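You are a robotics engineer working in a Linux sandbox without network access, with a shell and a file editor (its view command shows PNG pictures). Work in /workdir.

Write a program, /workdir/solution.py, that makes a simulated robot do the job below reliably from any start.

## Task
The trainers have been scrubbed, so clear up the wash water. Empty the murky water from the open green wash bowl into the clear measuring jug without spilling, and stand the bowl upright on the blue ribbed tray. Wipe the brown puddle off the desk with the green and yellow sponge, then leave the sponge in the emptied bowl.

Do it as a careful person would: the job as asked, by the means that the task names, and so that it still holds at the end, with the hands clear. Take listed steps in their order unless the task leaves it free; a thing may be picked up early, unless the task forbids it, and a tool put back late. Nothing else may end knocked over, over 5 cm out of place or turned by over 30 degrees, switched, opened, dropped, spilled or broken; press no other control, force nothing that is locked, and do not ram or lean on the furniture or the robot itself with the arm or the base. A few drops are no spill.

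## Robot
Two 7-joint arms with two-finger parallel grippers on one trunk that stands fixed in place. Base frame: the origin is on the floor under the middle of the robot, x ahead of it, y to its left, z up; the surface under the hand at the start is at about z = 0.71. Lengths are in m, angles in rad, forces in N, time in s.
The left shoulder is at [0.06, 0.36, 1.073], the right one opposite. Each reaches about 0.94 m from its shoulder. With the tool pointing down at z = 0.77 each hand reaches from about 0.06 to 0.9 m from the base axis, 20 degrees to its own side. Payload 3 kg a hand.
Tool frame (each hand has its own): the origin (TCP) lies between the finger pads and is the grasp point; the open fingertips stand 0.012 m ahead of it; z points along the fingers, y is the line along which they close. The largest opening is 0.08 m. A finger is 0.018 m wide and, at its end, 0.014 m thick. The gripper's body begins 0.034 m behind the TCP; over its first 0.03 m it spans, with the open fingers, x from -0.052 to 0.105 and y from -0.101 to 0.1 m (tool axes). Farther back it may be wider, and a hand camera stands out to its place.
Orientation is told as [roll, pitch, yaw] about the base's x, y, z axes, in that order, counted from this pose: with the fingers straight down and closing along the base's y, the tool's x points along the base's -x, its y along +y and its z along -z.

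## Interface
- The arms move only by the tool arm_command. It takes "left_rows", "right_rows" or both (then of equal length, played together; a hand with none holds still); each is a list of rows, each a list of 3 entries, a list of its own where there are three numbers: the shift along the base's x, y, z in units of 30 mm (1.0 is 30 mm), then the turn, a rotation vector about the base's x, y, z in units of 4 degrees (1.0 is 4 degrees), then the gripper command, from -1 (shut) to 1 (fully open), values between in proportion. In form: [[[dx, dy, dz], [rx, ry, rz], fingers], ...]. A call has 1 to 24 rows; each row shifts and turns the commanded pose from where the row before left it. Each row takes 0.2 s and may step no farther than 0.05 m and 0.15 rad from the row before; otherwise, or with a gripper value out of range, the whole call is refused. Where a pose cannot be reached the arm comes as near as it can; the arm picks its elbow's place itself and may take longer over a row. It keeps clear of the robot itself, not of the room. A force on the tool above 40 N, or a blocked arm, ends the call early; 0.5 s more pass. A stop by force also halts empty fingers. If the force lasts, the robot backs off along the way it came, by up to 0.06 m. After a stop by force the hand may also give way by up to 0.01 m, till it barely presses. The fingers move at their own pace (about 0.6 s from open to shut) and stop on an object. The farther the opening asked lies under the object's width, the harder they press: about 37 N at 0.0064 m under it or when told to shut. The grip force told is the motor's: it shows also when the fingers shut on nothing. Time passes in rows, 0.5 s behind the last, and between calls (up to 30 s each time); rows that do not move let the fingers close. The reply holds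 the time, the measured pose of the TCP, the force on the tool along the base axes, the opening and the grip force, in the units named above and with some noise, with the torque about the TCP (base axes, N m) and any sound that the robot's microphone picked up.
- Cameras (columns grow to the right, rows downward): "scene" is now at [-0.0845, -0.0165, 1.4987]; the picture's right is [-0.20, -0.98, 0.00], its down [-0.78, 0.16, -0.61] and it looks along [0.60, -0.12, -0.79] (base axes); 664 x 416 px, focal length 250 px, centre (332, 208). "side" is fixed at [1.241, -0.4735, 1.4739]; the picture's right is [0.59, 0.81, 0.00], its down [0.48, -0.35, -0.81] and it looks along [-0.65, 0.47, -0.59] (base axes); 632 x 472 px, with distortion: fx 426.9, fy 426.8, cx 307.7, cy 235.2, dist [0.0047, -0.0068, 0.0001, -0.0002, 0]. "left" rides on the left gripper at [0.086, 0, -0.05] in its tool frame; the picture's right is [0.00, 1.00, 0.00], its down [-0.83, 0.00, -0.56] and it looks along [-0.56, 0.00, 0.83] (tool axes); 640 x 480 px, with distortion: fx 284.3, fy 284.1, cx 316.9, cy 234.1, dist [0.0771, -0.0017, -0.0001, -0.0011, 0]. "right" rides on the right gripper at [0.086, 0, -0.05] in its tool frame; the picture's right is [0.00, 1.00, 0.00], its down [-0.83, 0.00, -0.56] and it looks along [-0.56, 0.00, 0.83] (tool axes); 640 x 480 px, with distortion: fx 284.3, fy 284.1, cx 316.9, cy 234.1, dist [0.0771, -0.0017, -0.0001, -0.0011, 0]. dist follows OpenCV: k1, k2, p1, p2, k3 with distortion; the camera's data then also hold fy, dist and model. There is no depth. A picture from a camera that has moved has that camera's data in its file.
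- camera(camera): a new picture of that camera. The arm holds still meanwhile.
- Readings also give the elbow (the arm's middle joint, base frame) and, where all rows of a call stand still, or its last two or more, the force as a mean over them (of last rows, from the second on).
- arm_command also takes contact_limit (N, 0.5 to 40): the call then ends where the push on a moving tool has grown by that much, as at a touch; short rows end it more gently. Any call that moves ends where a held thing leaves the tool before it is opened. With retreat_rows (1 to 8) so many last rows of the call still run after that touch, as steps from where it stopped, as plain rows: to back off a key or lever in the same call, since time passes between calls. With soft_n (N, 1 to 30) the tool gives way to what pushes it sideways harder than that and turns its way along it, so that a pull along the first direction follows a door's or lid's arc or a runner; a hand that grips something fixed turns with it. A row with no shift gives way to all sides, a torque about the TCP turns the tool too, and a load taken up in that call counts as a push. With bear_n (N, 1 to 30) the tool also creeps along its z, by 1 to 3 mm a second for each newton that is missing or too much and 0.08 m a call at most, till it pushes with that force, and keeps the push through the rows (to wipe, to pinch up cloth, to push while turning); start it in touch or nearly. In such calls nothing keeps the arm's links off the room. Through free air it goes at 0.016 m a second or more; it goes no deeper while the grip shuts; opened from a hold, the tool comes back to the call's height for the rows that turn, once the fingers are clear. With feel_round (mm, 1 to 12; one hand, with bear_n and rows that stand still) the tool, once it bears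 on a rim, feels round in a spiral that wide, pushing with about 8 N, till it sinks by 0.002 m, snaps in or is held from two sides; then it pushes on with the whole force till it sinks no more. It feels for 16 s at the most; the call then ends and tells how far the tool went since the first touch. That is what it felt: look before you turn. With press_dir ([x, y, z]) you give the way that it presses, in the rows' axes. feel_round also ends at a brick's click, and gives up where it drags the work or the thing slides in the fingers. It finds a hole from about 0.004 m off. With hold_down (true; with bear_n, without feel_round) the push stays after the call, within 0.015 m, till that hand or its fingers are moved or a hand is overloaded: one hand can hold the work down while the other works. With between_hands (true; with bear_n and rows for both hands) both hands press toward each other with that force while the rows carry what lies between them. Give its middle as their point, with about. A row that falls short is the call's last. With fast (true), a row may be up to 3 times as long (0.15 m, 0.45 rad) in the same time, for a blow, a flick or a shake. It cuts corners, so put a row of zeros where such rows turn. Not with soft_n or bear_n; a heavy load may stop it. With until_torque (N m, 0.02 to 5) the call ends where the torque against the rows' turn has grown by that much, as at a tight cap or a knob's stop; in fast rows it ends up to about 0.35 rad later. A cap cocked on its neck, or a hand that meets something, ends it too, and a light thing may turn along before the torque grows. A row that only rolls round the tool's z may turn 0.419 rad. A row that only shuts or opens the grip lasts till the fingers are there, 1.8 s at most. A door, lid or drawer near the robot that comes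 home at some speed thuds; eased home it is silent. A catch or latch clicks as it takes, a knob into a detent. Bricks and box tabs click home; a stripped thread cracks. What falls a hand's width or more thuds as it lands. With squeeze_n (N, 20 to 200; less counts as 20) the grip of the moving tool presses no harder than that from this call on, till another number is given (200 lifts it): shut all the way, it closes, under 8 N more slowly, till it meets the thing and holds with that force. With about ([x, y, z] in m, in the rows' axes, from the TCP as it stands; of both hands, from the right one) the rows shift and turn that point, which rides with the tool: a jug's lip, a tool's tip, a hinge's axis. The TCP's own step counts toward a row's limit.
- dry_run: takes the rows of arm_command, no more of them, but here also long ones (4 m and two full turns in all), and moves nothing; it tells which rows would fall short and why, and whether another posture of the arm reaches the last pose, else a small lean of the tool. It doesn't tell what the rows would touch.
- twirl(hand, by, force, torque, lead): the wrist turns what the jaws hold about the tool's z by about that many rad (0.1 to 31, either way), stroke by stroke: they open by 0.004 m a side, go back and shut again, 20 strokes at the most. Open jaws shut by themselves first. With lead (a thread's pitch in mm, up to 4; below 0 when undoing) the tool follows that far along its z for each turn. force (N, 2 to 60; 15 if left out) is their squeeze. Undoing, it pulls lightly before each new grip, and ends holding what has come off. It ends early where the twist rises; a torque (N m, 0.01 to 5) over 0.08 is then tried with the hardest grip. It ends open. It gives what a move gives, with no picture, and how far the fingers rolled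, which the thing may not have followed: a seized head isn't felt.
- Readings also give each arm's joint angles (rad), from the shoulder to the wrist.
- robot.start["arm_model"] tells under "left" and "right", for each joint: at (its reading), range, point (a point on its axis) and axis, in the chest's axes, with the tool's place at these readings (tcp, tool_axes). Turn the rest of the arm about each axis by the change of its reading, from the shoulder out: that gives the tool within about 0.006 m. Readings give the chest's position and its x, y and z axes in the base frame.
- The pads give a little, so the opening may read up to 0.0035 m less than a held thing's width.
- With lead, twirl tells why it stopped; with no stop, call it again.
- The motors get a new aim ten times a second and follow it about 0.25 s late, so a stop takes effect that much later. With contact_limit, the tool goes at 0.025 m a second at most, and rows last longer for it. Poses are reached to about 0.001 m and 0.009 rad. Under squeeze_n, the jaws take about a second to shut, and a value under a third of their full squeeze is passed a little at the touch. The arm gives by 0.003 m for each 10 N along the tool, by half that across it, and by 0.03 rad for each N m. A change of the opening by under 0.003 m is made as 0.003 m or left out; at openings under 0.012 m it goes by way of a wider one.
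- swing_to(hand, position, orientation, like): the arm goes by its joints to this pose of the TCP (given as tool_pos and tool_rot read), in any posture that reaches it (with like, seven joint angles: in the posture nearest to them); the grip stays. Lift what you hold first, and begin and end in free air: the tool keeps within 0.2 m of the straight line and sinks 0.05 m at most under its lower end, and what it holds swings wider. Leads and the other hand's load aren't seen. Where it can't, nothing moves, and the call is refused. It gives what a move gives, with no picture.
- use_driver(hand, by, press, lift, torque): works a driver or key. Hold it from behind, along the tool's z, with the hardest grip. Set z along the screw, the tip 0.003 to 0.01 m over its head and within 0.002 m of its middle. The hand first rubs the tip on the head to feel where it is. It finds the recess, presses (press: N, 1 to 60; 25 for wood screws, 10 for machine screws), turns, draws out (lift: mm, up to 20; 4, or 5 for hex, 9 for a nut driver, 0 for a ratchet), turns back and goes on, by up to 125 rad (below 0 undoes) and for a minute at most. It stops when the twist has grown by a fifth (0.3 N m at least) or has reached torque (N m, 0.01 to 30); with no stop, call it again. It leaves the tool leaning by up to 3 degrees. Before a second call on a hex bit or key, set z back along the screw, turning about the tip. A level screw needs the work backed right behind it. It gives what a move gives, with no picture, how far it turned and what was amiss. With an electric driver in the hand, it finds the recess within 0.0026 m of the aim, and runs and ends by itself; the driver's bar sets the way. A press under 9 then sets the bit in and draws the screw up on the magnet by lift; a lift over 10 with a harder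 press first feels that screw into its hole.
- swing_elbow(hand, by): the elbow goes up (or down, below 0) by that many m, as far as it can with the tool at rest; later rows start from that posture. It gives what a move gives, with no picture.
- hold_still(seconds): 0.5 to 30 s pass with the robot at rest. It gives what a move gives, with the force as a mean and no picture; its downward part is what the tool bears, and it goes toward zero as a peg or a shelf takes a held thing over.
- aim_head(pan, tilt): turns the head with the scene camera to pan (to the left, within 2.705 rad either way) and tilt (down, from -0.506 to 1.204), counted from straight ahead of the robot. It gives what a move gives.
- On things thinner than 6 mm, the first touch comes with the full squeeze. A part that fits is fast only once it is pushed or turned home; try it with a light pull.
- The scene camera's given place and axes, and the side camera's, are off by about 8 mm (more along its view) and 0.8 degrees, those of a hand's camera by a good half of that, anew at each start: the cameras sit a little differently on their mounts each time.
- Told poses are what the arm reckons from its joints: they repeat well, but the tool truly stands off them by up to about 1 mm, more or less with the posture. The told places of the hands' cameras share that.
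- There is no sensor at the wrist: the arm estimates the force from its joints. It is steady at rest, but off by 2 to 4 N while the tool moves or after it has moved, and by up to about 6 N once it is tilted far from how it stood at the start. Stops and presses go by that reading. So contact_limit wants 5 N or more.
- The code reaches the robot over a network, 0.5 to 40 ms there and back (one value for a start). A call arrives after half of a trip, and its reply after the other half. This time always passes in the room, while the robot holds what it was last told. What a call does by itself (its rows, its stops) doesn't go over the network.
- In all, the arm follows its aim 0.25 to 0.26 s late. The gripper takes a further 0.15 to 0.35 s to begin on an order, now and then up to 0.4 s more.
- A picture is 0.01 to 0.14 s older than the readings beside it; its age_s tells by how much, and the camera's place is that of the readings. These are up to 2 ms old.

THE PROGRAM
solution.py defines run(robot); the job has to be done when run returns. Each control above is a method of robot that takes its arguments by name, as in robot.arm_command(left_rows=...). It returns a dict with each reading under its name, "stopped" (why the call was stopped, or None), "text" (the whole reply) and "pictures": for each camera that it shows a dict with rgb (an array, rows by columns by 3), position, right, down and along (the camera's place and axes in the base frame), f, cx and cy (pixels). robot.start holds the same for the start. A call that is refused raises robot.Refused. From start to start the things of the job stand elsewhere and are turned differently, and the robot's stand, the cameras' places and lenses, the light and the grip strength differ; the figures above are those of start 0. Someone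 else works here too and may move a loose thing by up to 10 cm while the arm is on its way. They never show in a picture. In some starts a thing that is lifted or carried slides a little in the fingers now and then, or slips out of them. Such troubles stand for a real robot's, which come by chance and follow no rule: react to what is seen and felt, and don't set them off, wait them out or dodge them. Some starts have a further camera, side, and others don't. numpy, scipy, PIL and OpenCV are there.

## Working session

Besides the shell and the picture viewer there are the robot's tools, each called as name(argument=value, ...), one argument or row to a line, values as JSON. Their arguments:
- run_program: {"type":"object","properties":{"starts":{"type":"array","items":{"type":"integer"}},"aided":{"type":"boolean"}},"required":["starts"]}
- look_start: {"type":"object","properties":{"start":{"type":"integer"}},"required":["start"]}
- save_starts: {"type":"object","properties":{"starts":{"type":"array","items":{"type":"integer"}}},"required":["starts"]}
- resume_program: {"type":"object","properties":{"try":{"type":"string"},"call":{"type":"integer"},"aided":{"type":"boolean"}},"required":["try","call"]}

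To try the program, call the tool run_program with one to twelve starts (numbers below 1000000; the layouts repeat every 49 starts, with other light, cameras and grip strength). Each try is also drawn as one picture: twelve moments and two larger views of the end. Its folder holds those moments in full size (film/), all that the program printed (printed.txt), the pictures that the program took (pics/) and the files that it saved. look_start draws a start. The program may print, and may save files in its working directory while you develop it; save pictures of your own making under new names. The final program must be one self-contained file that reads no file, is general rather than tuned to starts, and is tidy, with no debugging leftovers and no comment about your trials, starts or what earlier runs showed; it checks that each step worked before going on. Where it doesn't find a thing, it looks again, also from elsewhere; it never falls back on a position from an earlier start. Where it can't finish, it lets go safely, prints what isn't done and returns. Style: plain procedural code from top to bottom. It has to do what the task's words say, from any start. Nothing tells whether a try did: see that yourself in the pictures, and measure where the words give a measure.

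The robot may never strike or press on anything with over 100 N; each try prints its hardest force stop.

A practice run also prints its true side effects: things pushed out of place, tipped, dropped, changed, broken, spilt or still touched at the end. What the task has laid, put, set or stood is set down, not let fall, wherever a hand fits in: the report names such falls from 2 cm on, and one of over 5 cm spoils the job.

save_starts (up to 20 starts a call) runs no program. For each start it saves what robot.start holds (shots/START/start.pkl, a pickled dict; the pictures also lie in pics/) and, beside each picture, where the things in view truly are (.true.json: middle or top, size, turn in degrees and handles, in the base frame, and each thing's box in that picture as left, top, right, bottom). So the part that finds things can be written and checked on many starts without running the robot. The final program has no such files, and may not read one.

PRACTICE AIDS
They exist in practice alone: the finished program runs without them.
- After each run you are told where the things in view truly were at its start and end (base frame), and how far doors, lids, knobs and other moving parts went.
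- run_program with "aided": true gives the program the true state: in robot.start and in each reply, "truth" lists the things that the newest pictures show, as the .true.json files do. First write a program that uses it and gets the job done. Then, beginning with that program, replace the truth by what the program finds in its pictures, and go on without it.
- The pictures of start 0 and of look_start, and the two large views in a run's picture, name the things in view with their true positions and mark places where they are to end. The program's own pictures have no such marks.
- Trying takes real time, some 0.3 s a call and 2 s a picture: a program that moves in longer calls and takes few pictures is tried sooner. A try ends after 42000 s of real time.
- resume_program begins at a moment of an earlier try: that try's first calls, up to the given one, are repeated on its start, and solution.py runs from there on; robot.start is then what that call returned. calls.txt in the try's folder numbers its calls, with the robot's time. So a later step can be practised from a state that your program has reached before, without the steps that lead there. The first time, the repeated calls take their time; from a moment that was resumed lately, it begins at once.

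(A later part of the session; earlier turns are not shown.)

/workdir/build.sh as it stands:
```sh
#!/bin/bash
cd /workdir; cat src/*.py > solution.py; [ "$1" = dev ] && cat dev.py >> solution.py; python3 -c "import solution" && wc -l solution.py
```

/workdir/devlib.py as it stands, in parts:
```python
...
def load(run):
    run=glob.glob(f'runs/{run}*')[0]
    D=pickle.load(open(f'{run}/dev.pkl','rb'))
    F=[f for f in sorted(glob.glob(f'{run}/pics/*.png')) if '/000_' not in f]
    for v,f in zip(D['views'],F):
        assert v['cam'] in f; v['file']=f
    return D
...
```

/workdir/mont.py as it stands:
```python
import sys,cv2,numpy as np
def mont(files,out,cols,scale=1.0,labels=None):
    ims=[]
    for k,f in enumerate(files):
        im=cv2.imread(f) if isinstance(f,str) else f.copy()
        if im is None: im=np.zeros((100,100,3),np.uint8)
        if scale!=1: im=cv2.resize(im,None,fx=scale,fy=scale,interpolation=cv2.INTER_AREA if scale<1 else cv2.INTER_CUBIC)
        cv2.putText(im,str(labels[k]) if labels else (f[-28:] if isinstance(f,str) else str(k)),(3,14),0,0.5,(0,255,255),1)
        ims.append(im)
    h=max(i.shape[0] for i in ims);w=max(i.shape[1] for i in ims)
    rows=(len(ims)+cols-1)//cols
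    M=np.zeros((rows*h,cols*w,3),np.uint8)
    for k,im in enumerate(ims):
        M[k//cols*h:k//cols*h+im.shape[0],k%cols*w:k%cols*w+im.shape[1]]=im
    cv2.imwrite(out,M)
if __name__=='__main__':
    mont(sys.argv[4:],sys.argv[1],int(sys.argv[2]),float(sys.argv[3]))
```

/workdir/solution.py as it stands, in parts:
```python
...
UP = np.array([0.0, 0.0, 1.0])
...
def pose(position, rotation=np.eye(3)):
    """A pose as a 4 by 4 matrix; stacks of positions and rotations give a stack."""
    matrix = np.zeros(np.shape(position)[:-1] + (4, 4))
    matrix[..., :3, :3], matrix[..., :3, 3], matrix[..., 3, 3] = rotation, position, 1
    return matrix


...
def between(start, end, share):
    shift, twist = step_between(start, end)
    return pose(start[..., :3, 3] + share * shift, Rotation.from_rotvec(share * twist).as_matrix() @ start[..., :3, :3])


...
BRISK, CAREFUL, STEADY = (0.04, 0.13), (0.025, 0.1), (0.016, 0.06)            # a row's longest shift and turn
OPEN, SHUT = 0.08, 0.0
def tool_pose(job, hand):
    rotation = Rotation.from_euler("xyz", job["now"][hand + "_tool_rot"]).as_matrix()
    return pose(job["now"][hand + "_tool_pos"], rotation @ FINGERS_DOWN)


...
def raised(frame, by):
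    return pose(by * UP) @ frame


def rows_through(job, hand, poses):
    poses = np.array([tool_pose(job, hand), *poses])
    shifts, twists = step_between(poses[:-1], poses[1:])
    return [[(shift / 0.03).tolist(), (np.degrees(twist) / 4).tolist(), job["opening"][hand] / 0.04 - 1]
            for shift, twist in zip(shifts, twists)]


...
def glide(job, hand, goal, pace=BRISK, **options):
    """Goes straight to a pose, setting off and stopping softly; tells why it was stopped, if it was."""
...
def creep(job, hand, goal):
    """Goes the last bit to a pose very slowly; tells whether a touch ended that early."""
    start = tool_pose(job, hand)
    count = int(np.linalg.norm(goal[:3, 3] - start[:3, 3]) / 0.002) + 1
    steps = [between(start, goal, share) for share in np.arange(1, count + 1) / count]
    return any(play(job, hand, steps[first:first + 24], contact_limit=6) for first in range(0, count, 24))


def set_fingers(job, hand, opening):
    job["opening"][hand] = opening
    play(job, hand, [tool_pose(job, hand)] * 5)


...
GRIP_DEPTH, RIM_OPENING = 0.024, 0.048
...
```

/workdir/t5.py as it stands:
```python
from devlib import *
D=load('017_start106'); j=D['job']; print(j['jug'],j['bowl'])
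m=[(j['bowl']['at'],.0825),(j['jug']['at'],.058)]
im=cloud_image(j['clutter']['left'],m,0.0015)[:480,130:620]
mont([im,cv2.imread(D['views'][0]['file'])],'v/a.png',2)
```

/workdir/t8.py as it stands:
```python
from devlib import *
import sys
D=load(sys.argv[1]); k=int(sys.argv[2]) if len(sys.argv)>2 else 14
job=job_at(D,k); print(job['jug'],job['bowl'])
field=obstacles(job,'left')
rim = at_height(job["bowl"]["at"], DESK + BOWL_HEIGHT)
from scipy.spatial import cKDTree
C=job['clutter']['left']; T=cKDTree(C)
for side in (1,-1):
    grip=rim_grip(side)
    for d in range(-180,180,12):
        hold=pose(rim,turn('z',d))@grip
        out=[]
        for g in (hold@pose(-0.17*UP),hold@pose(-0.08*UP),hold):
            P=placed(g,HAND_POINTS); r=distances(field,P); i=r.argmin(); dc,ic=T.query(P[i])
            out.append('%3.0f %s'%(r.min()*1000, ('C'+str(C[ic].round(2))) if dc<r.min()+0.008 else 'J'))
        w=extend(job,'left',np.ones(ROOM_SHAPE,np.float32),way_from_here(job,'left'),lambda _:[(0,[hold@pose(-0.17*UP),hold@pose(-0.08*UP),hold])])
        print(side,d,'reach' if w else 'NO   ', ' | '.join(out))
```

View /workdir/runs/018_start120/film.png

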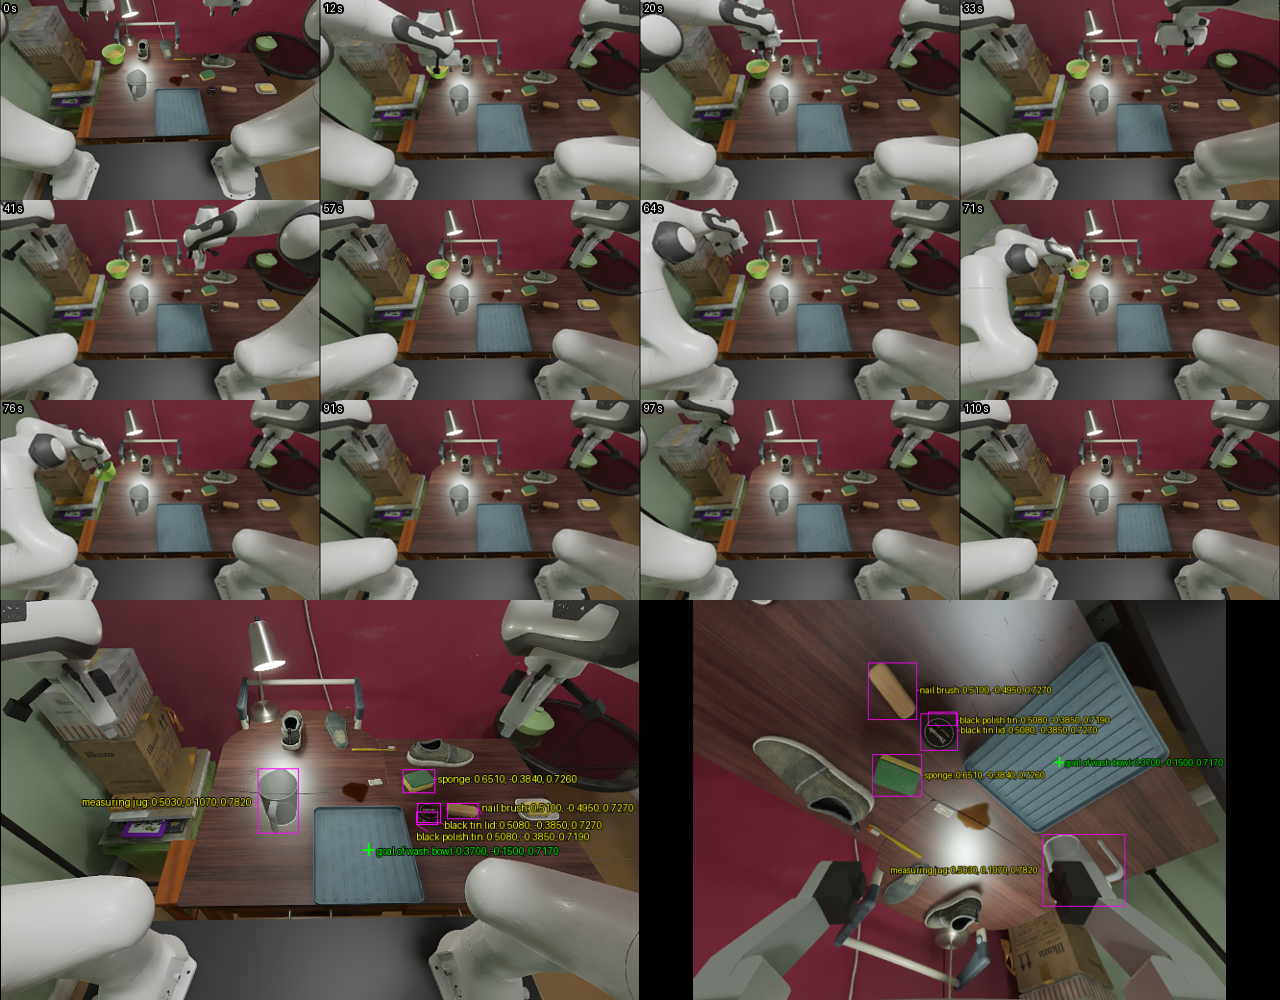

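```bash
cd /workdir && ls runs/018_start120 runs/018_start120/film; sed -n '38,52p' runs/018_start120/calls.txt | cut -c1-900; cat runs/018_start120/printed.txt
```

```text
runs/018_start120:
calls.txt
dev.pkl
film
film.png
log.txt
pics
printed.txt
solution.py

runs/018_start120/film:
00_0s.png
01_12s.png
02_20s.png
03_33s.png
04_41s.png
05_57s.png
06_64s.png
07_71s.png
08_76s.png
09_91s.png
10_97s.png
11_110s.png
38 65.0 s camera
39 65.0 s camera
40 66.2 s arm_command
41 71.3 s arm_command
42 73.4 s arm_command
43 73.4 s camera
44 74.5 s arm_command
45 76.5 s arm_command
46 78.4 s arm_command
47 80.7 s arm_command
48 84.0 s arm_command
49 84.0 s camera
50 85.1 s arm_command
51 85.1 s camera
52 87.0 s arm_command
Not done: emptying the bowl into the jug, standing the bowl on the tray, wiping up the puddle, leaving the sponge in the bowl; the bowl is not to be seen
```

```bash
cd /workdir && python3 - <<'EOF'
from devlib import *
R='runs/018_start120/'
a=cv2.imread(R+'film/07_71s.png'); b=cv2.imread(R+'film/08_76s.png'); print(a.shape)
D=load('018_start120')
crop=lambda im: cv2.resize(im[40:280,90:410],None,fx=2,fy=2,interpolation=cv2.INTER_CUBIC)
mont([crop(a),crop(b),cv2.imread(D['views'][15]['file']),cv2.imread(D['views'][17]['file'])],'v/a.png',2)
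EOF
```

```text
(400, 640, 3)
```

View /workdir/v/a.png

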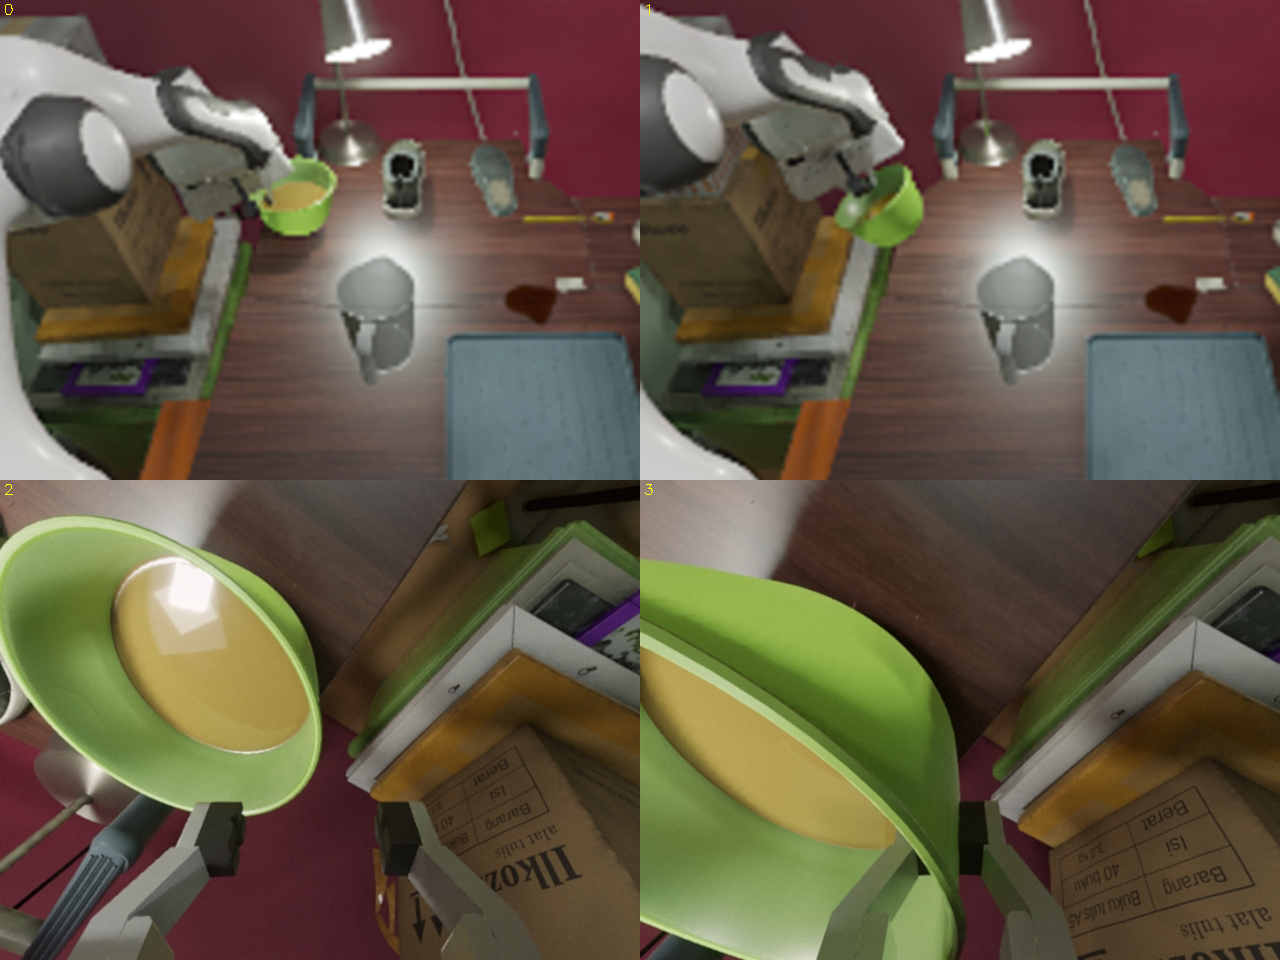

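```bash
cd /workdir && cat src/*.py > solution.py && cat >> solution.py <<'EOF'

def run(robot):
    job = {"robot": robot, "now": robot.start, "opening": {"left": SHUT, "right": OPEN}, "way back": {}}
    t = tool_pose(job, "left")
    goal = pose([-0.041, 0.1128, 0.081]) @ t
    shares = 0.5 - 0.5 * np.cos(np.linspace(0, np.pi, 16)[1:])
    r = robot.arm_command(left_rows=rows_through(job, "left", [between(t, goal, s) for s in shares]))
    print(r["text"])
    robot.camera(camera="left"); robot.camera(camera="scene")
EOF
```

```text
(no output)
```

resume_program(
  try="018_start120",
  call=44,
  aided=true,
)

```text
start 120: the program ran to its end; ended at 77 s after 3 calls; force stops 0; side effects: bowl tipped; bowl on the floor; spilled 449 ml or g; bowl was dropped, not set down; sponge was laid on the spill, not wiped over it; something was spilt; picture: runs/019_start120/film.png
truly, at the start (base frame, m): wash bowl middle [0.846, 0.299, 0.755], turned 10.0 degrees; measuring jug middle [0.503, 0.107, 0.782], turned 173.0 degrees; drying tray top [0.37, -0.15, 0.717], turned -90.0 degrees; sponge middle [0.651, -0.384, 0.726]; lamp head middle [0.978, 0.164, 1.054], turned to 0.1 degrees (shut 0.0, open 30.0); lamp switch middle [1.028, 0.186, 1.127], turned to 60.0 degrees (shut 0.0, open 60.0)
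truly, at the end (base frame, m): wash bowl middle [0.814, 0.486, 0.184], turned -5.0 degrees; measuring jug middle [0.503, 0.107, 0.782], turned 173.0 degrees; drying tray top [0.37, -0.15, 0.717], turned -90.0 degrees; sponge middle [0.651, -0.384, 0.726]; lamp head middle [0.978, 0.164, 1.054], turned to 0.1 degrees (shut 0.0, open 30.0); desk lamp middle [1.103, 0.223, 0.909], turned -90.0 degrees; left trainer middle [0.96, 0.091, 0.763], turned 1.0 degrees; black tin lid middle [0.508, -0.385, 0.727], turned -90.0 degrees; nail brush middle [0.51, -0.495, 0.727], turned -102.0 degrees; black polish tin middle [0.508, -0.385, 0.719], turned -90.0 degrees; lamp switch middle [1.028, 0.186, 1.127], turned to 60.0 degrees (shut 0.0, open 60.0)
truly, parts that move: lamp head turns from 0 (shut) to 30 (open) degrees: 0.1 at the start, 0.1 to 0.1 on the way, 0.1 at the end; lamp switch turns from 0 (shut) to 60 (open) degrees: 60 at the start, 60 to 60 on the way, 60 at the end
time: 76.7
left_tool_pos: [0.7831, 0.4339, 0.8539]
left_tool_rot: [-0.216, 0.002, 0.524]
left_wrist_force: [0.0, -1.0, -0.3]
left_torque: [-0.02, 0.14, 0.16]
left_grip_width: 0.0
left_grasp_force: 29.3
left_joint angles: [-0.262, 0.778, 0.157, 1.517, 0.133, 0.78, 0.278]
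left_elbow: [0.3341, 0.42, 1.2411]
right_tool_pos: [0.4205, -0.4202, 1.1499]
right_tool_rot: [0.0, -0.002, 0.78]
right_wrist_force: [1.1, 1.0, 0.4]
right_torque: [0.06, 0.1, -0.03]
right_grip_width: 0.0801
right_grasp_force: 0.0
right_joint angles: [-0.393, -0.627, 0.185, 2.452, 0.113, 1.309, -1.052]
right_elbow: [-0.045, -0.2999, 1.3769]
left joints allow a turn about the tool's z of: [4.363, -2.094]
chest position: [-0.0, -0.0001, 1.0729]
chest axes: [[1.0, 0.0, 0.0], [0.0, 1.0, 0.0001], [0.0, -0.0001, 1.0]]
head pan, tilt: [0.0, 0.881]
stopped in row 9 (left hand): the held thing left the tool; the commanded pose is now the measured one
```

```bash
cd /workdir; cat src/*.py > solution.py && cat >> solution.py <<'EOF'

def run(robot):
    job = {"robot": robot, "now": robot.start, "opening": {"left": SHUT, "right": OPEN}, "way back": {}}
    t = tool_pose(job, "left")
    goal = pose([0, 0, 0.081]) @ t
    shares = 0.5 - 0.5 * np.cos(np.linspace(0, np.pi, 10)[1:])
    r = robot.arm_command(left_rows=rows_through(job, "left", [between(t, goal, s) for s in shares]))
    print(r["time"], r["left_tool_pos"], r["left_wrist_force"], r["left_grip_width"], r["left_grasp_force"], r["stopped"], r["text"].splitlines()[-1])
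    for _ in range(3):
        r = robot.camera(camera="left")
        print([(x["centre"], x.get("tilt")) for x in r["truth"] if x["name"] == "wash bowl"])
        r = robot.hold_still(seconds=1)
        print(r["time"], r["left_tool_pos"], r["left_wrist_force"], r["left_grip_width"], r["left_grasp_force"], r["text"].splitlines()[-1])
    robot.camera(camera="scene")
EOF
```

```text
(no output)
```

resume_program(
  try="018_start120",
  call=44,
  aided=true,
)

```text
start 120: the program ran to its end; ended at 81 s after 8 calls; force stops 0; side effects: spilled 50 ml or g; bowl is still touched; sponge was laid on the spill, not wiped over it; something was spilt; picture: runs/020_start120/film.png
truly, at the start (base frame, m): wash bowl middle [0.846, 0.299, 0.755], turned 10.0 degrees; measuring jug middle [0.503, 0.107, 0.782], turned 173.0 degrees; drying tray top [0.37, -0.15, 0.717], turned -90.0 degrees; sponge middle [0.651, -0.384, 0.726]; lamp head middle [0.978, 0.164, 1.054], turned to 0.1 degrees (shut 0.0, open 30.0); lamp switch middle [1.028, 0.186, 1.127], turned to 60.0 degrees (shut 0.0, open 60.0)
truly, at the end (base frame, m): wash bowl middle [0.845, 0.299, 0.843], turned 10.0 degrees; measuring jug middle [0.503, 0.107, 0.782], turned 173.0 degrees; drying tray top [0.37, -0.15, 0.717], turned -90.0 degrees; sponge middle [0.651, -0.384, 0.726]; lamp head middle [0.978, 0.164, 1.054], turned to 0.1 degrees (shut 0.0, open 30.0); left trainer middle [0.96, 0.091, 0.763], turned 1.0 degrees; desk lamp middle [1.103, 0.223, 0.909], turned -90.0 degrees; lamp switch middle [1.028, 0.186, 1.127], turned to 60.0 degrees (shut 0.0, open 60.0); black tin lid middle [0.508, -0.385, 0.727], turned -90.0 degrees; nail brush middle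 [0.51, -0.495, 0.727], turned -102.0 degrees; black polish tin middle [0.508, -0.385, 0.719], turned -90.0 degrees
truly, parts that move: lamp head turns from 0 (shut) to 30 (open) degrees: 0.1 at the start, 0.1 to 0.1 on the way, 0.1 at the end; lamp switch turns from 0 (shut) to 60 (open) degrees: 60 at the start, 60 to 60 on the way, 60 at the end
76.8 [0.807, 0.3664, 0.8853] [-0.5, -0.8, -4.8] 0.0042 37.8 None head pan, tilt: [0.0, 0.881]
[([0.845, 0.299, 0.843], 2)]
78.3 [0.8072, 0.3669, 0.8856] [0.0, -0.1, -4.6] 0.0042 38.0 head pan, tilt: [0.0, 0.881]
[([0.845, 0.299, 0.843], 2)]
79.8 [0.8071, 0.3671, 0.8856] [-1.0, 0.1, -4.8] 0.0042 37.9 head pan, tilt: [0.0, 0.881]
[([0.845, 0.299, 0.843], 2)]
81.4 [0.8071, 0.3671, 0.8856] [-1.0, 0.4, -5.1] 0.0042 38.1 head pan, tilt: [0.0, 0.881]
```

```bash
cd /workdir; ls runs/020_start120/pics runs/020_start120/film; python3 - <<'EOF'
from devlib import *
R='runs/020_start120/'
F=sorted(glob.glob(R+'film/*.png')); P=sorted(glob.glob(R+'pics/*.png'))
crop=lambda im: cv2.resize(im[60:220,130:343],None,fx=2,fy=2,interpolation=cv2.INTER_CUBIC)
mont([crop(cv2.imread(f)) for f in F[-7:]]+[cv2.resize(cv2.imread(p),(426,320)) for p in P[-2:]],'v/a.png',3)
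EOF
```

```text
runs/020_start120/film:
00_73s.png
01_73s.png
02_80s.png
03_80s.png
04_80s.png
05_80s.png
06_81s.png
07_81s.png
08_81s.png
09_81s.png
10_81s.png
11_81s.png

runs/020_start120/pics:
058_left.json
058_left.png
060_left.json
060_left.png
063_left.json
063_left.png
065_scene.json
065_scene.png
```

View /workdir/v/a.png

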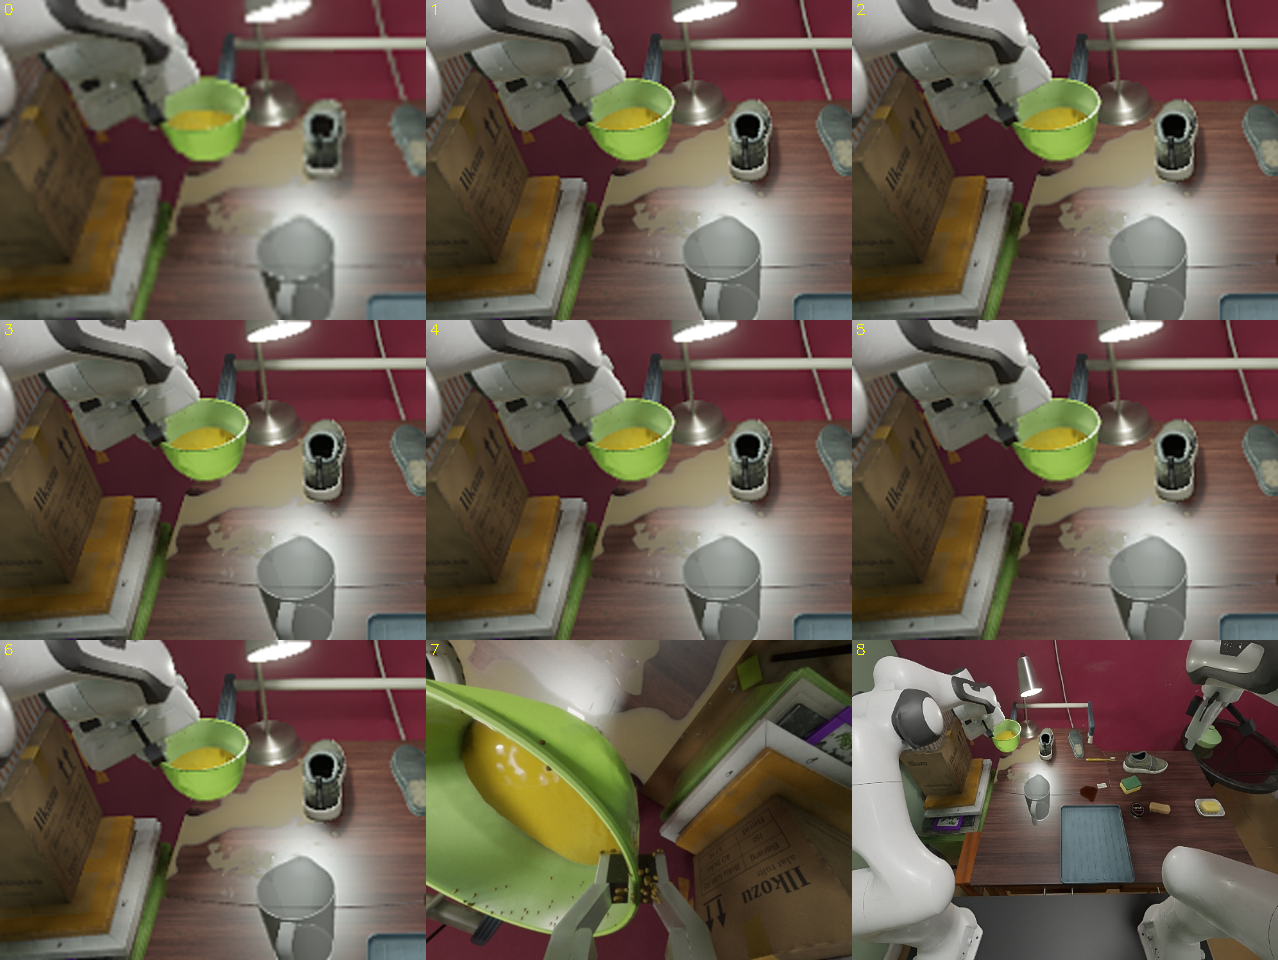

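```bash
cd /workdir && cat src/*.py > solution.py && cat >> solution.py <<'EOF'

def run(robot):
    job = {"robot": robot, "now": robot.start, "opening": {"left": SHUT, "right": OPEN}, "way back": {}}
    def show(r):
        c = robot.camera(camera="left")
        b = [x for x in c["truth"] if x["name"] == "wash bowl"][0]
        print(r["time"], r["left_tool_pos"], r["left_wrist_force"], r["left_torque"], r["left_grip_width"], r["left_grasp_force"], r["stopped"], b["centre"], b.get("tilt"), "drop %.0f" % (1000 * (r["left_tool_pos"][2] - b["centre"][2] - 0.0214)))
    show(robot.start)
    for k in range(10):
        show(robot.arm_command(left_rows=[[[0, 0, 0.15], [0, 0, 0], -1]] * 2))
EOF
```

```text
(no output)
```

resume_program(
  try="018_start120",
  call=44,
  aided=true,
)

```text
start 120: the program ran to its end; ended at 83 s after 21 calls; force stops 0; side effects: spilled 168 ml or g; sponge was laid on the spill, not wiped over it; something was spilt; picture: runs/021_start120/film.png
truly, at the start (base frame, m): wash bowl middle [0.846, 0.299, 0.755], turned 10.0 degrees; measuring jug middle [0.503, 0.107, 0.782], turned 173.0 degrees; drying tray top [0.37, -0.15, 0.717], turned -90.0 degrees; sponge middle [0.651, -0.384, 0.726]; lamp head middle [0.978, 0.164, 1.054], turned to 0.1 degrees (shut 0.0, open 30.0); lamp switch middle [1.028, 0.186, 1.127], turned to 60.0 degrees (shut 0.0, open 60.0)
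truly, at the end (base frame, m): wash bowl middle [0.848, 0.208, 0.755], turned -59.0 degrees; measuring jug middle [0.503, 0.107, 0.782], turned 173.0 degrees; drying tray top [0.37, -0.15, 0.717], turned -90.0 degrees; sponge middle [0.651, -0.384, 0.726]; lamp head middle [0.978, 0.164, 1.054], turned to 0.1 degrees (shut 0.0, open 30.0); left trainer middle [0.961, 0.091, 0.763], turned 2.0 degrees; desk lamp middle [1.103, 0.223, 0.909], turned -90.0 degrees; lamp switch middle [1.028, 0.186, 1.127], turned to 60.0 degrees (shut 0.0, open 60.0); black tin lid middle [0.508, -0.385, 0.727], turned -90.0 degrees; nail brush middle [0.51, -0.495, 0.727], turned -102.0 degrees; black polish tin middle [0.508, -0.385, 0.719], turned -90.0 degrees
truly, parts that move: lamp head turns from 0 (shut) to 30 (open) degrees: 0.1 at the start, 0.1 to 0.1 on the way, 0.1 at the end; lamp switch turns from 0 (shut) to 60 (open) degrees: 60 at the start, 60 to 60 on the way, 60 at the end
74.5 [0.8069, 0.3672, 0.8047] [0.5, -0.7, -5.0] [0.33, 0.1, 0.32] 0.0042 38.2 None [0.843, 0.303, 0.78] 3 drop 3
75.5 [0.8069, 0.367, 0.8139] [0.2, 0.3, -7.1] [0.18, 0.35, 0.21] 0.0042 38.3 None [0.843, 0.303, 0.79] 2 drop 2
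76.4 [0.8072, 0.367, 0.8225] [0.3, 0.3, -5.9] [0.1, 0.29, 0.1] 0.0042 38.2 None [0.844, 0.303, 0.798] 2 drop 3
77.3 [0.8079, 0.367, 0.832] [0.1, -0.7, -5.1] [0.34, 0.24, 0.22] 0.0042 38.1 None [0.844, 0.303, 0.808] 2 drop 3
78.2 [0.8083, 0.3683, 0.8441] [0.3, 0.6, -2.2] [-0.09, 0.28, -0.09] 0.0059 29.6 None [0.837, 0.313, 0.767] 21 drop 56
78.9 [0.8081, 0.3669, 0.8465] [-0.5, 1.1, -0.8] [-0.11, 0.06, 0.02] 0.0 29.7 stopped in row 2 (left hand): the held thing left the tool; the commanded pose is now the measured one [0.864, 0.3, 0.767] 21 drop 58
79.8 [0.8081, 0.3668, 0.8553] [0.3, 0.4, -1.2] [-0.12, 0.03, -0.06] 0.0 29.3 None [0.864, 0.198, 0.759] 3 drop 75
80.7 [0.8081, 0.3668, 0.8645] [0.3, -0.1, -0.4] [0.01, -0.07, 0.05] 0.0 30.1 None [0.848, 0.208, 0.755] 0 drop 88
81.6 [0.8081, 0.3666, 0.873] [0.2, -0.1, 0.5] [0.11, 0.14, 0.06] 0.0 29.7 None [0.848, 0.208, 0.755] 0 drop 97
82.6 [0.8081, 0.3669, 0.8824] [0.0, -0.2, -0.3] [-0.05, 0.1, 0.09] 0.0 29.5 None [0.848, 0.208, 0.755] 0 drop 106
83.5 [0.808, 0.3668, 0.8919] [-0.3, -0.7, 0.5] [0.03, 0.17, 0.08] 0.0 29.3 None [0.848, 0.208, 0.755] 0 drop 116
```

```bash
cd /workdir; cat src/*.py > solution.py && cat >> solution.py <<'EOF'

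def run(robot):
    job = {"robot": robot, "now": robot.start, "opening": {"left": RIM_OPENING, "right": OPEN}, "way back": {}}
    def show():
        r = job["now"]; c = robot.camera(camera="left")
        b = [x for x in c["truth"] if x["name"] == "wash bowl"][0]
        print(r["time"], r["left_tool_pos"], r["left_wrist_force"], r["left_grip_width"], r["left_grasp_force"], r["stopped"], b["centre"], b.get("tilt"), "drop %.0f" % (1000 * (r["left_tool_pos"][2] - b["centre"][2] - (hold[2, 3] - 0.755))))
    hold = tool_pose(job, "left") @ pose((0.045 + 0.007) * UP)
    print(creep(job, "left", hold)); show()
    set_fingers(job, "left", SHUT); show()
    glide(job, "left", raised(hold, 0.03), STEADY); show()
    glide(job, "left", raised(hold, 0.11), STEADY); show()
    job["now"] = robot.hold_still(seconds=1); show()
EOF
```

```text
(no output)
```

resume_program(
  try="018_start120",
  call=40,
  aided=true,
)

```text
start 120: the program ran to its end; ended at 80 s after 11 calls; force stops 0; side effects: spilled 69 ml or g; bowl is still touched; sponge was laid on the spill, not wiped over it; something was spilt; picture: runs/022_start120/film.png
truly, at the start (base frame, m): wash bowl middle [0.846, 0.299, 0.755], turned 10.0 degrees; measuring jug middle [0.503, 0.107, 0.782], turned 173.0 degrees; drying tray top [0.37, -0.15, 0.717], turned -90.0 degrees; sponge middle [0.651, -0.384, 0.726]; lamp head middle [0.978, 0.164, 1.054], turned to 0.1 degrees (shut 0.0, open 30.0); lamp switch middle [1.028, 0.186, 1.127], turned to 60.0 degrees (shut 0.0, open 60.0)
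truly, at the end (base frame, m): wash bowl middle [0.846, 0.298, 0.846], turned 9.0 degrees; measuring jug middle [0.503, 0.107, 0.782], turned 173.0 degrees; drying tray top [0.37, -0.15, 0.717], turned -90.0 degrees; sponge middle [0.651, -0.384, 0.726]; lamp head middle [0.978, 0.164, 1.054], turned to 0.1 degrees (shut 0.0, open 30.0); left trainer middle [0.96, 0.091, 0.763], turned 1.0 degrees; desk lamp middle [1.103, 0.223, 0.909], turned -90.0 degrees; lamp switch middle [1.028, 0.186, 1.127], turned to 60.0 degrees (shut 0.0, open 60.0); black tin lid middle [0.508, -0.385, 0.727], turned -90.0 degrees; nail brush middle [0.51, -0.495, 0.727], turned -102.0 degrees; black polish tin middle [0.508, -0.385, 0.719], turned -90.0 degrees
truly, parts that move: lamp head turns from 0 (shut) to 30 (open) degrees: 0.1 at the start, 0.1 to 0.1 on the way, 0.1 at the end; lamp switch turns from 0 (shut) to 60 (open) degrees: 60 at the start, 60 to 60 on the way, 60 at the end
False
72.3 [0.8098, 0.3651, 0.7687] [-0.6, 0.7, -0.3] 0.0479 0.2 None [0.846, 0.299, 0.755] 0 drop 0
74.5 [0.8103, 0.3652, 0.7693] [-1.2, 1.4, 2.1] 0.0042 37.7 None [0.846, 0.302, 0.755] 0 drop 1
75.7 [0.8086, 0.365, 0.7968] [-0.1, -0.5, -6.4] 0.0042 38.1 None [0.844, 0.302, 0.78] 2 drop 3
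78.0 [0.8103, 0.3659, 0.8799] [0.1, -0.6, -5.4] 0.0042 38.2 None [0.846, 0.298, 0.846] 3 drop 21
79.5 [0.8102, 0.3662, 0.8794] [-0.2, 0.6, -5.8] 0.0042 38.3 None [0.846, 0.298, 0.846] 3 drop 20
```

```bash
cd /workdir
./build.sh dev; grep -v "^LOOK" runs/018_start116/log.txt | cut -c1-200 | sed -n '/== take_bowl/,$p' | head -22; python3 t8.py 018_start116 | awk '$2>=-108 && $2<=96 || NR==1'; sed -i "s/D=load('017_start106')/import sys; D=load(sys.argv[1])/" t5.py; python3 t5.py 018_start116
```

```text
1218 solution.py
== take_bowl 53.0
 extend 5 0.0s 3.22 [-0.07  1.21  0.16  0.96  0.03  0.83  0.69]
 extend 47 0.0s 4.92 [-0.08  0.92  0.17  1.01  0.03  1.06  0.73]
 extend 235 0.4s 5.85 [-0.16  0.74  0.38  1.35 -0.03  1.09  0.03]
 extend 0 0.1s
 extend 8 0.0s 2.4 [-0.03  1.08  0.2   1.23 -0.33  0.63 -1.27]
 extend 60 0.1s 4.09 [-0.17  0.69  0.28  1.45 -0.26  0.8  -1.38]
 extend 300 0.6s 5.48 [-0.28  0.5   0.48  1.79 -0.02  0.82 -2.76]
 extend 0 0.1s
 extend 16 0.1s 3.2 [-0.07  1.18  0.16  1.02  0.02  0.79  0.78]
 extend 60 0.1s 4.92 [-0.08  0.92  0.17  1.01  0.03  1.06  0.73]
 extend 300 0.5s 5.85 [-0.16  0.74  0.38  1.35 -0.03  1.09  0.03]
 extend 0 0.1s
 extend 26 0.1s 2.4 [-0.03  1.08  0.2   1.23 -0.33  0.63 -1.27]
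 extend 60 0.1s 4.09 [-0.17  0.69  0.28  1.45 -0.26  0.8  -1.38]
 extend 300 0.6s 5.45 [-0.37  0.53  0.59  1.79 -0.1   0.82 -2.71]
 extend 0 0.2s
== look_again 53.0
  play left 11  t 64.8 [0.5398, 0.32, 1.1598] [1.0, -15.0, -0.0] F [1.1, -0.8, 0.6] T [0.23, 0.17, -0.05] w 0.08 0.1 q [-0.42, -0.44, 0.46, 2.32, 0.22, 0.96, -0.08]  
  play left 3  t 66.0 [0.5596, 0.2671, 1.1792] [0.0, -15.0, 0.0] F [1.4, -0.1, -0.6] T [0.1, 0.05, 0.01] w 0.08 0.0 q [-0.41, -0.37, 0.54, 2.2, 0.18, 1.01, 0.04]  
  play left 7  t 68.0 [0.49, 0.2666, 1.1407] [-0.0, 14.0, 0.0] F [3.0, 0.1, 1.6] T [0.05, 0.28, 0.12] w 0.08 0.0 q [-0.4, -0.25, 0.53, 2.09, 0.16, 1.52, 0.08]  
  play left 3  t 69.2 [0.4655, 0.3203, 1.1295] [0.0, 14.0, -0.0] F [0.9, -0.1, 0.9] T [0.11, -0.08, 0.27] w 0.08 0.1 q [-0.42, -0.35, 0.45, 2.22, 0.14, 1.49, -0.04]  
{'at': array([0.761 , 0.0458]), 'heading': np.int64(235)} {'at': array([0.9175, 0.2665])}
1 -108 NO    112 C[1.02 0.2  1.  ] |  79 C[0.99 0.34 0.78] |  38 C[0.99 0.34 0.78]
1 -96 NO    118 C[1.02 0.2  1.  ] |  96 C[0.99 0.34 0.78] |  44 C[0.99 0.34 0.78]
1 -84 NO    125 C[1.02 0.2  1.  ] | 105 C[0.99 0.34 0.78] |  46 C[0.82 0.27 0.8 ]
1 -72 NO    131 C[1.02 0.2  1.  ] |  99 C[0.82 0.27 0.8 ] |  30 C[0.82 0.27 0.8 ]
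1 -60 NO    137 C[1.02 0.2  1.  ] |  92 C[0.82 0.27 0.8 ] |  18 C[0.82 0.27 0.8 ]
1 -48 reach 142 C[1.02 0.2  1.  ] |  86 C[0.82 0.27 0.8 ] |  20 C[0.82 0.27 0.8 ]
1 -36 reach 146 C[1.02 0.2  1.  ] |  81 C[0.82 0.27 0.8 ] |  12 C[0.82 0.27 0.8 ]
1 -24 reach 140 C[0.82 0.27 0.8 ] |  65 C[0.82 0.27 0.8 ] |  19 C[0.82 0.27 0.8 ]
1 -12 reach 135 C[0.82 0.27 0.8 ] |  55 C[0.82 0.27 0.8 ] |  13 C[0.82 0.27 0.8 ]
1 0 reach 124 C[0.77 0.1  0.86] |  54 C[0.82 0.27 0.8 ] |  12 C[0.82 0.27 0.8 ]
1 12 NO    113 C[0.77 0.1  0.86] |  48 C[0.81 0.1  0.85] |  15 C[0.82 0.27 0.8 ]
1 24 NO    108 C[0.76 0.11 0.85] |  48 C[0.82 0.09 0.85] |  21 C[0.82 0.27 0.8 ]
1 36 NO     87 C[0.77 0.1  0.86] |  29 C[0.76 0.11 0.85] |  20 C[0.9 0.1 0.8]
1 48 NO     76 C[0.81 0.09 0.86] |  14 C[0.8  0.1  0.85] |   8 C[0.8  0.1  0.85]
1 60 NO     59 C[1.   0.16 1.04] |  13 C[0.81 0.09 0.86] |   8 C[0.82 0.09 0.85]
1 72 NO     32 C[1.   0.16 1.04] |  20 C[0.83 0.07 0.85] |  11 C[0.89 0.09 0.79]
1 84 NO     14 C[1.01 0.16 1.04] |  32 C[1.03 0.17 0.97] |   1 C[0.9  0.09 0.79]
1 96 NO      4 C[1.03 0.16 0.97] |  22 C[1.04 0.2  0.96] |   2 C[0.91 0.11 0.79]
-1 -108 NO    112 C[1.02 0.2  1.  ] |  71 C[1.06 0.31 0.82] |   3 C[1.04 0.31 0.81]
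-1 -96 NO    118 C[1.02 0.2  1.  ] |  81 C[1.06 0.31 0.82] |  14 C[1.04 0.31 0.81]
-1 -84 NO    125 C[1.02 0.2  1.  ] |  95 C[1.06 0.31 0.82] |  32 C[1.04 0.31 0.81]
-1 -72 NO    131 C[1.02 0.2  1.  ] |  99 C[0.82 0.27 0.8 ] |  39 C[0.99 0.34 0.78]
-1 -60 NO    137 C[1.02 0.2  1.  ] |  92 C[0.82 0.27 0.8 ] |  42 C[0.82 0.27 0.8 ]
-1 -48 reach 142 C[1.02 0.2  1.  ] |  86 C[0.82 0.27 0.8 ] |  31 C[0.82 0.27 0.8 ]
-1 -36 reach 146 C[1.02 0.2  1.  ] |  81 C[0.82 0.27 0.8 ] |  29 C[0.82 0.27 0.8 ]
-1 -24 reach 140 C[0.82 0.27 0.8 ] |  65 C[0.82 0.27 0.8 ] |  19 C[0.82 0.27 0.8 ]
-1 -12 reach 135 C[0.82 0.27 0.8 ] |  55 C[0.82 0.27 0.8 ] |  13 C[0.82 0.27 0.8 ]
-1 0 reach 134 C[1.02 0.2  1.  ] |  54 C[0.82 0.27 0.8 ] |  12 C[0.82 0.27 0.8 ]
-1 12 reach 128 C[1.02 0.2  1.  ] |  58 C[0.82 0.27 0.8 ] |  15 C[0.82 0.27 0.8 ]
-1 24 reach 108 C[0.76 0.11 0.85] |  61 C[0.76 0.11 0.85] |  13 C[0.82 0.27 0.8 ]
-1 36 reach  87 C[0.77 0.1  0.86] |  29 C[0.76 0.11 0.85] |  15 C[0.82 0.27 0.8 ]
-1 48 NO     76 C[0.81 0.09 0.86] |  14 C[0.8  0.1  0.85] |   8 C[0.8  0.1  0.85]
-1 60 NO     74 C[0.81 0.09 0.86] |  13 C[0.81 0.09 0.86] |   8 C[0.82 0.09 0.85]
-1 72 NO     72 C[1.   0.16 1.04] |  20 C[0.83 0.07 0.85] |  11 C[0.89 0.09 0.79]
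-1 84 NO     46 C[1.   0.16 1.04] |  41 C[0.9 0.1 0.8] |   1 C[0.9  0.09 0.79]
-1 96 NO     20 C[1.   0.16 1.04] |  25 C[1.   0.16 1.05] |   2 C[0.95 0.11 0.79]
{'at': array([0.761 , 0.0458]), 'heading': np.int64(235)} {'at': array([0.9175, 0.2665])}
```

View /workdir/v/a.png

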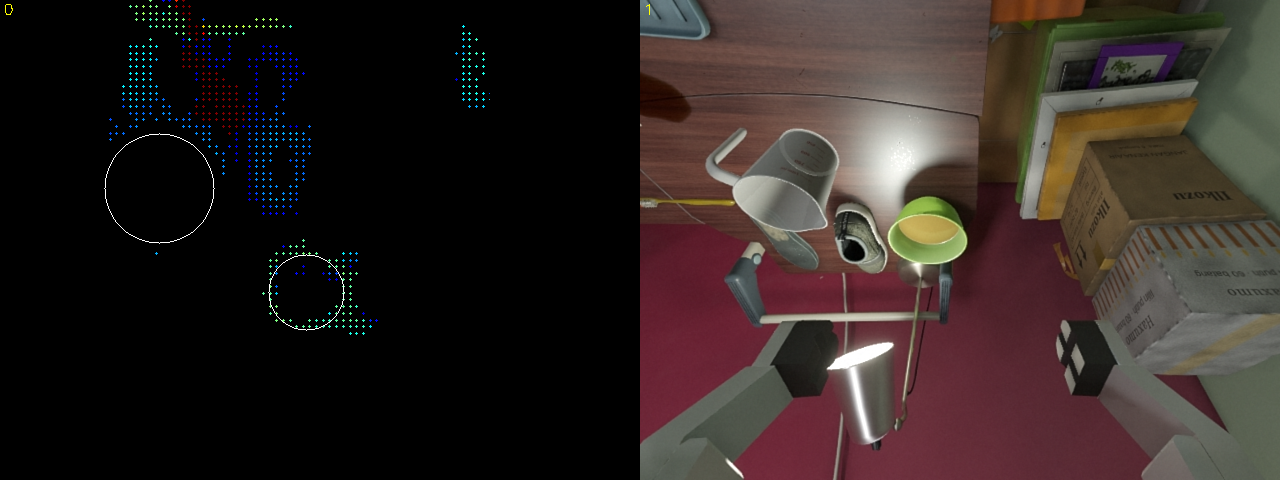

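```bash
cd /workdir; cat inhand.py | head -40; python3 inhand.py 018 | grep -i -E "moved|start" | cut -c1-200 | head -40
```

```text
import sys
from devlib import *
for run in sorted(glob.glob(f'runs/{sys.argv[1]}*')):
    D=load(run[5:]); s=''; s2=''; last={}; mv=''
    for k,v in enumerate(D['views']):
        j={'now':v['now']}
        for n in('wash bowl','measuring jug','drying tray','sponge'):
            t=tru(D,k,n)
            if not t: continue
            c=np.array(t.get('centre',t.get('top')))
            if n=='wash bowl' and v['now']['left_grasp_force']>10 and v['grip'] is not None:
                B=tool_pose(j,'left')@np.linalg.inv(v['grip']); o=(np.linalg.inv(B)@[*c,1])[:3]+[0,0,.0445]
                s+=' %d:%s t%d'%(k,(o*1000).round().astype(int).tolist(),t['tilt']); last.pop(n,0)
            elif n=='sponge' and v['now']['right_grasp_force']>2:
                o=(np.linalg.inv(tool_pose(j,'right'))@[*c,1])[:3]; s2+=' %d:%s'%(k,(o*1000).round().astype(int).tolist()); last.pop(n,0)
            else:
                if n in last and apart(c,last[n])>0.006: mv+=f' MOVED {n} before look {k} {v["who"]} by {(c-last[n]).round(3)}'
                last[n]=c
    print(run[5:],'bowl',s,'| sponge',s2,mv)
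018_start100 bowl  17:[0, 1, -1] t0 18:[0, 1, -2] t1 19:[-1, 1, -3] t1 20:[-1, 1, -3] t1 21:[-1, 0, -2] t23 22:[-1, 0, -2] t23 23:[-1, 2, -2] t1 24:[0, 1, -3] t1 25:[-1, 1, -2] t1 | sponge  32:[0, 0, 
018_start106 bowl  17:[0, 0, -1] t0 18:[-1, 0, -2] t2 19:[-1, -1, -2] t2 20:[-1, -1, -2] t2 21:[-1, 0, -2] t24 22:[-1, 0, -2] t24 23:[-1, -1, -2] t2 24:[-2, -1, -2] t2 25:[-2, -1, -2] t2 | sponge  32:
018_start115 bowl  17:[-1, -2, 0] t0 18:[-1, -2, -2] t1 19:[-1, -2, -2] t1 20:[-1, -3, -2] t24 21:[-1, -3, -2] t24 22:[-1, -4, -3] t2 23:[-1, -4, -2] t2 24:[-1, -4, -3] t2 | sponge  31:[0, 0, 16] 32:[
018_start116 bowl  | sponge  
018_start117 bowl  17:[0, 0, -1] t0 18:[-1, 0, -2] t1 19:[-1, 0, -2] t1 20:[-1, -1, -2] t24 21:[-1, -1, -2] t24 22:[-1, 0, -3] t2 23:[-1, 0, -3] t5 24:[-1, -1, -3] t5 | sponge  31:[0, -1, 15] 32:[0, -
018_start118 bowl  17:[0, 0, -1] t0 18:[-1, 1, -2] t1 19:[-1, 1, -2] t1 20:[-1, 0, -2] t24 21:[-1, 0, -2] t24 22:[-1, 0, -2] t2 23:[-1, 0, -3] t1 24:[0, 0, -2] t2 | sponge  31:[0, 0, 16] 32:[0, 0, 16]
018_start119 bowl  17:[-1, 0, -1] t0 18:[-1, -1, -3] t1 19:[-1, -1, -3] t1 20:[-1, -2, -3] t23 21:[-1, -2, -3] t23 22:[-2, -2, -3] t2 23:[-1, -2, -3] t2 24:[-1, -3, -3] t2 | sponge  31:[-1, 0, 15] 32:
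018_start120 bowl  17:[-1, -1, -1] t0 | sponge  
018_start121 bowl  17:[-2, 0, -1] t0 18:[-1, -1, -2] t1 19:[-1, -1, -2] t1 20:[-1, 0, -2] t23 21:[-1, 0, -2] t23 22:[-1, -1, -3] t2 23:[-2, 0, -2] t3 24:[-1, 0, -3] t3 | sponge  31:[-1, -1, 16] 32:[-1
018_start122 bowl  17:[-1, -2, -1] t0 18:[-1, -1, -2] t1 19:[-1, -1, -3] t1 20:[-1, -1, -2] t23 21:[-1, -1, -2] t23 22:[-1, -2, -2] t1 23:[-1, -2, -2] t1 24:[-1, -2, -1] t1 | sponge  31:[9, -1, 15] 32
018_start123 bowl  17:[0, -2, -1] t0 18:[-1, -2, -2] t1 19:[-1, -2, -3] t1 20:[0, -2, -3] t23 21:[0, -2, -3] t23 22:[0, -3, -2] t1 23:[-1, -2, -3] t1 24:[0, -2, -3] t1 25:[0, -3, -3] t1 26:[-1, -2, -2
018_start99 bowl  17:[-1, 0, -1] t0 18:[-1, 0, -2] t1 19:[-1, 1, -2] t1 20:[-1, -1, -2] t23 21:[-1, -1, -2] t23 22:[-1, -1, -1] t1 23:[-1, -1, -2] t1 24:[-1, 0, -2] t1 | sponge  31:[-1, 1, 17] 32:[-1,
```

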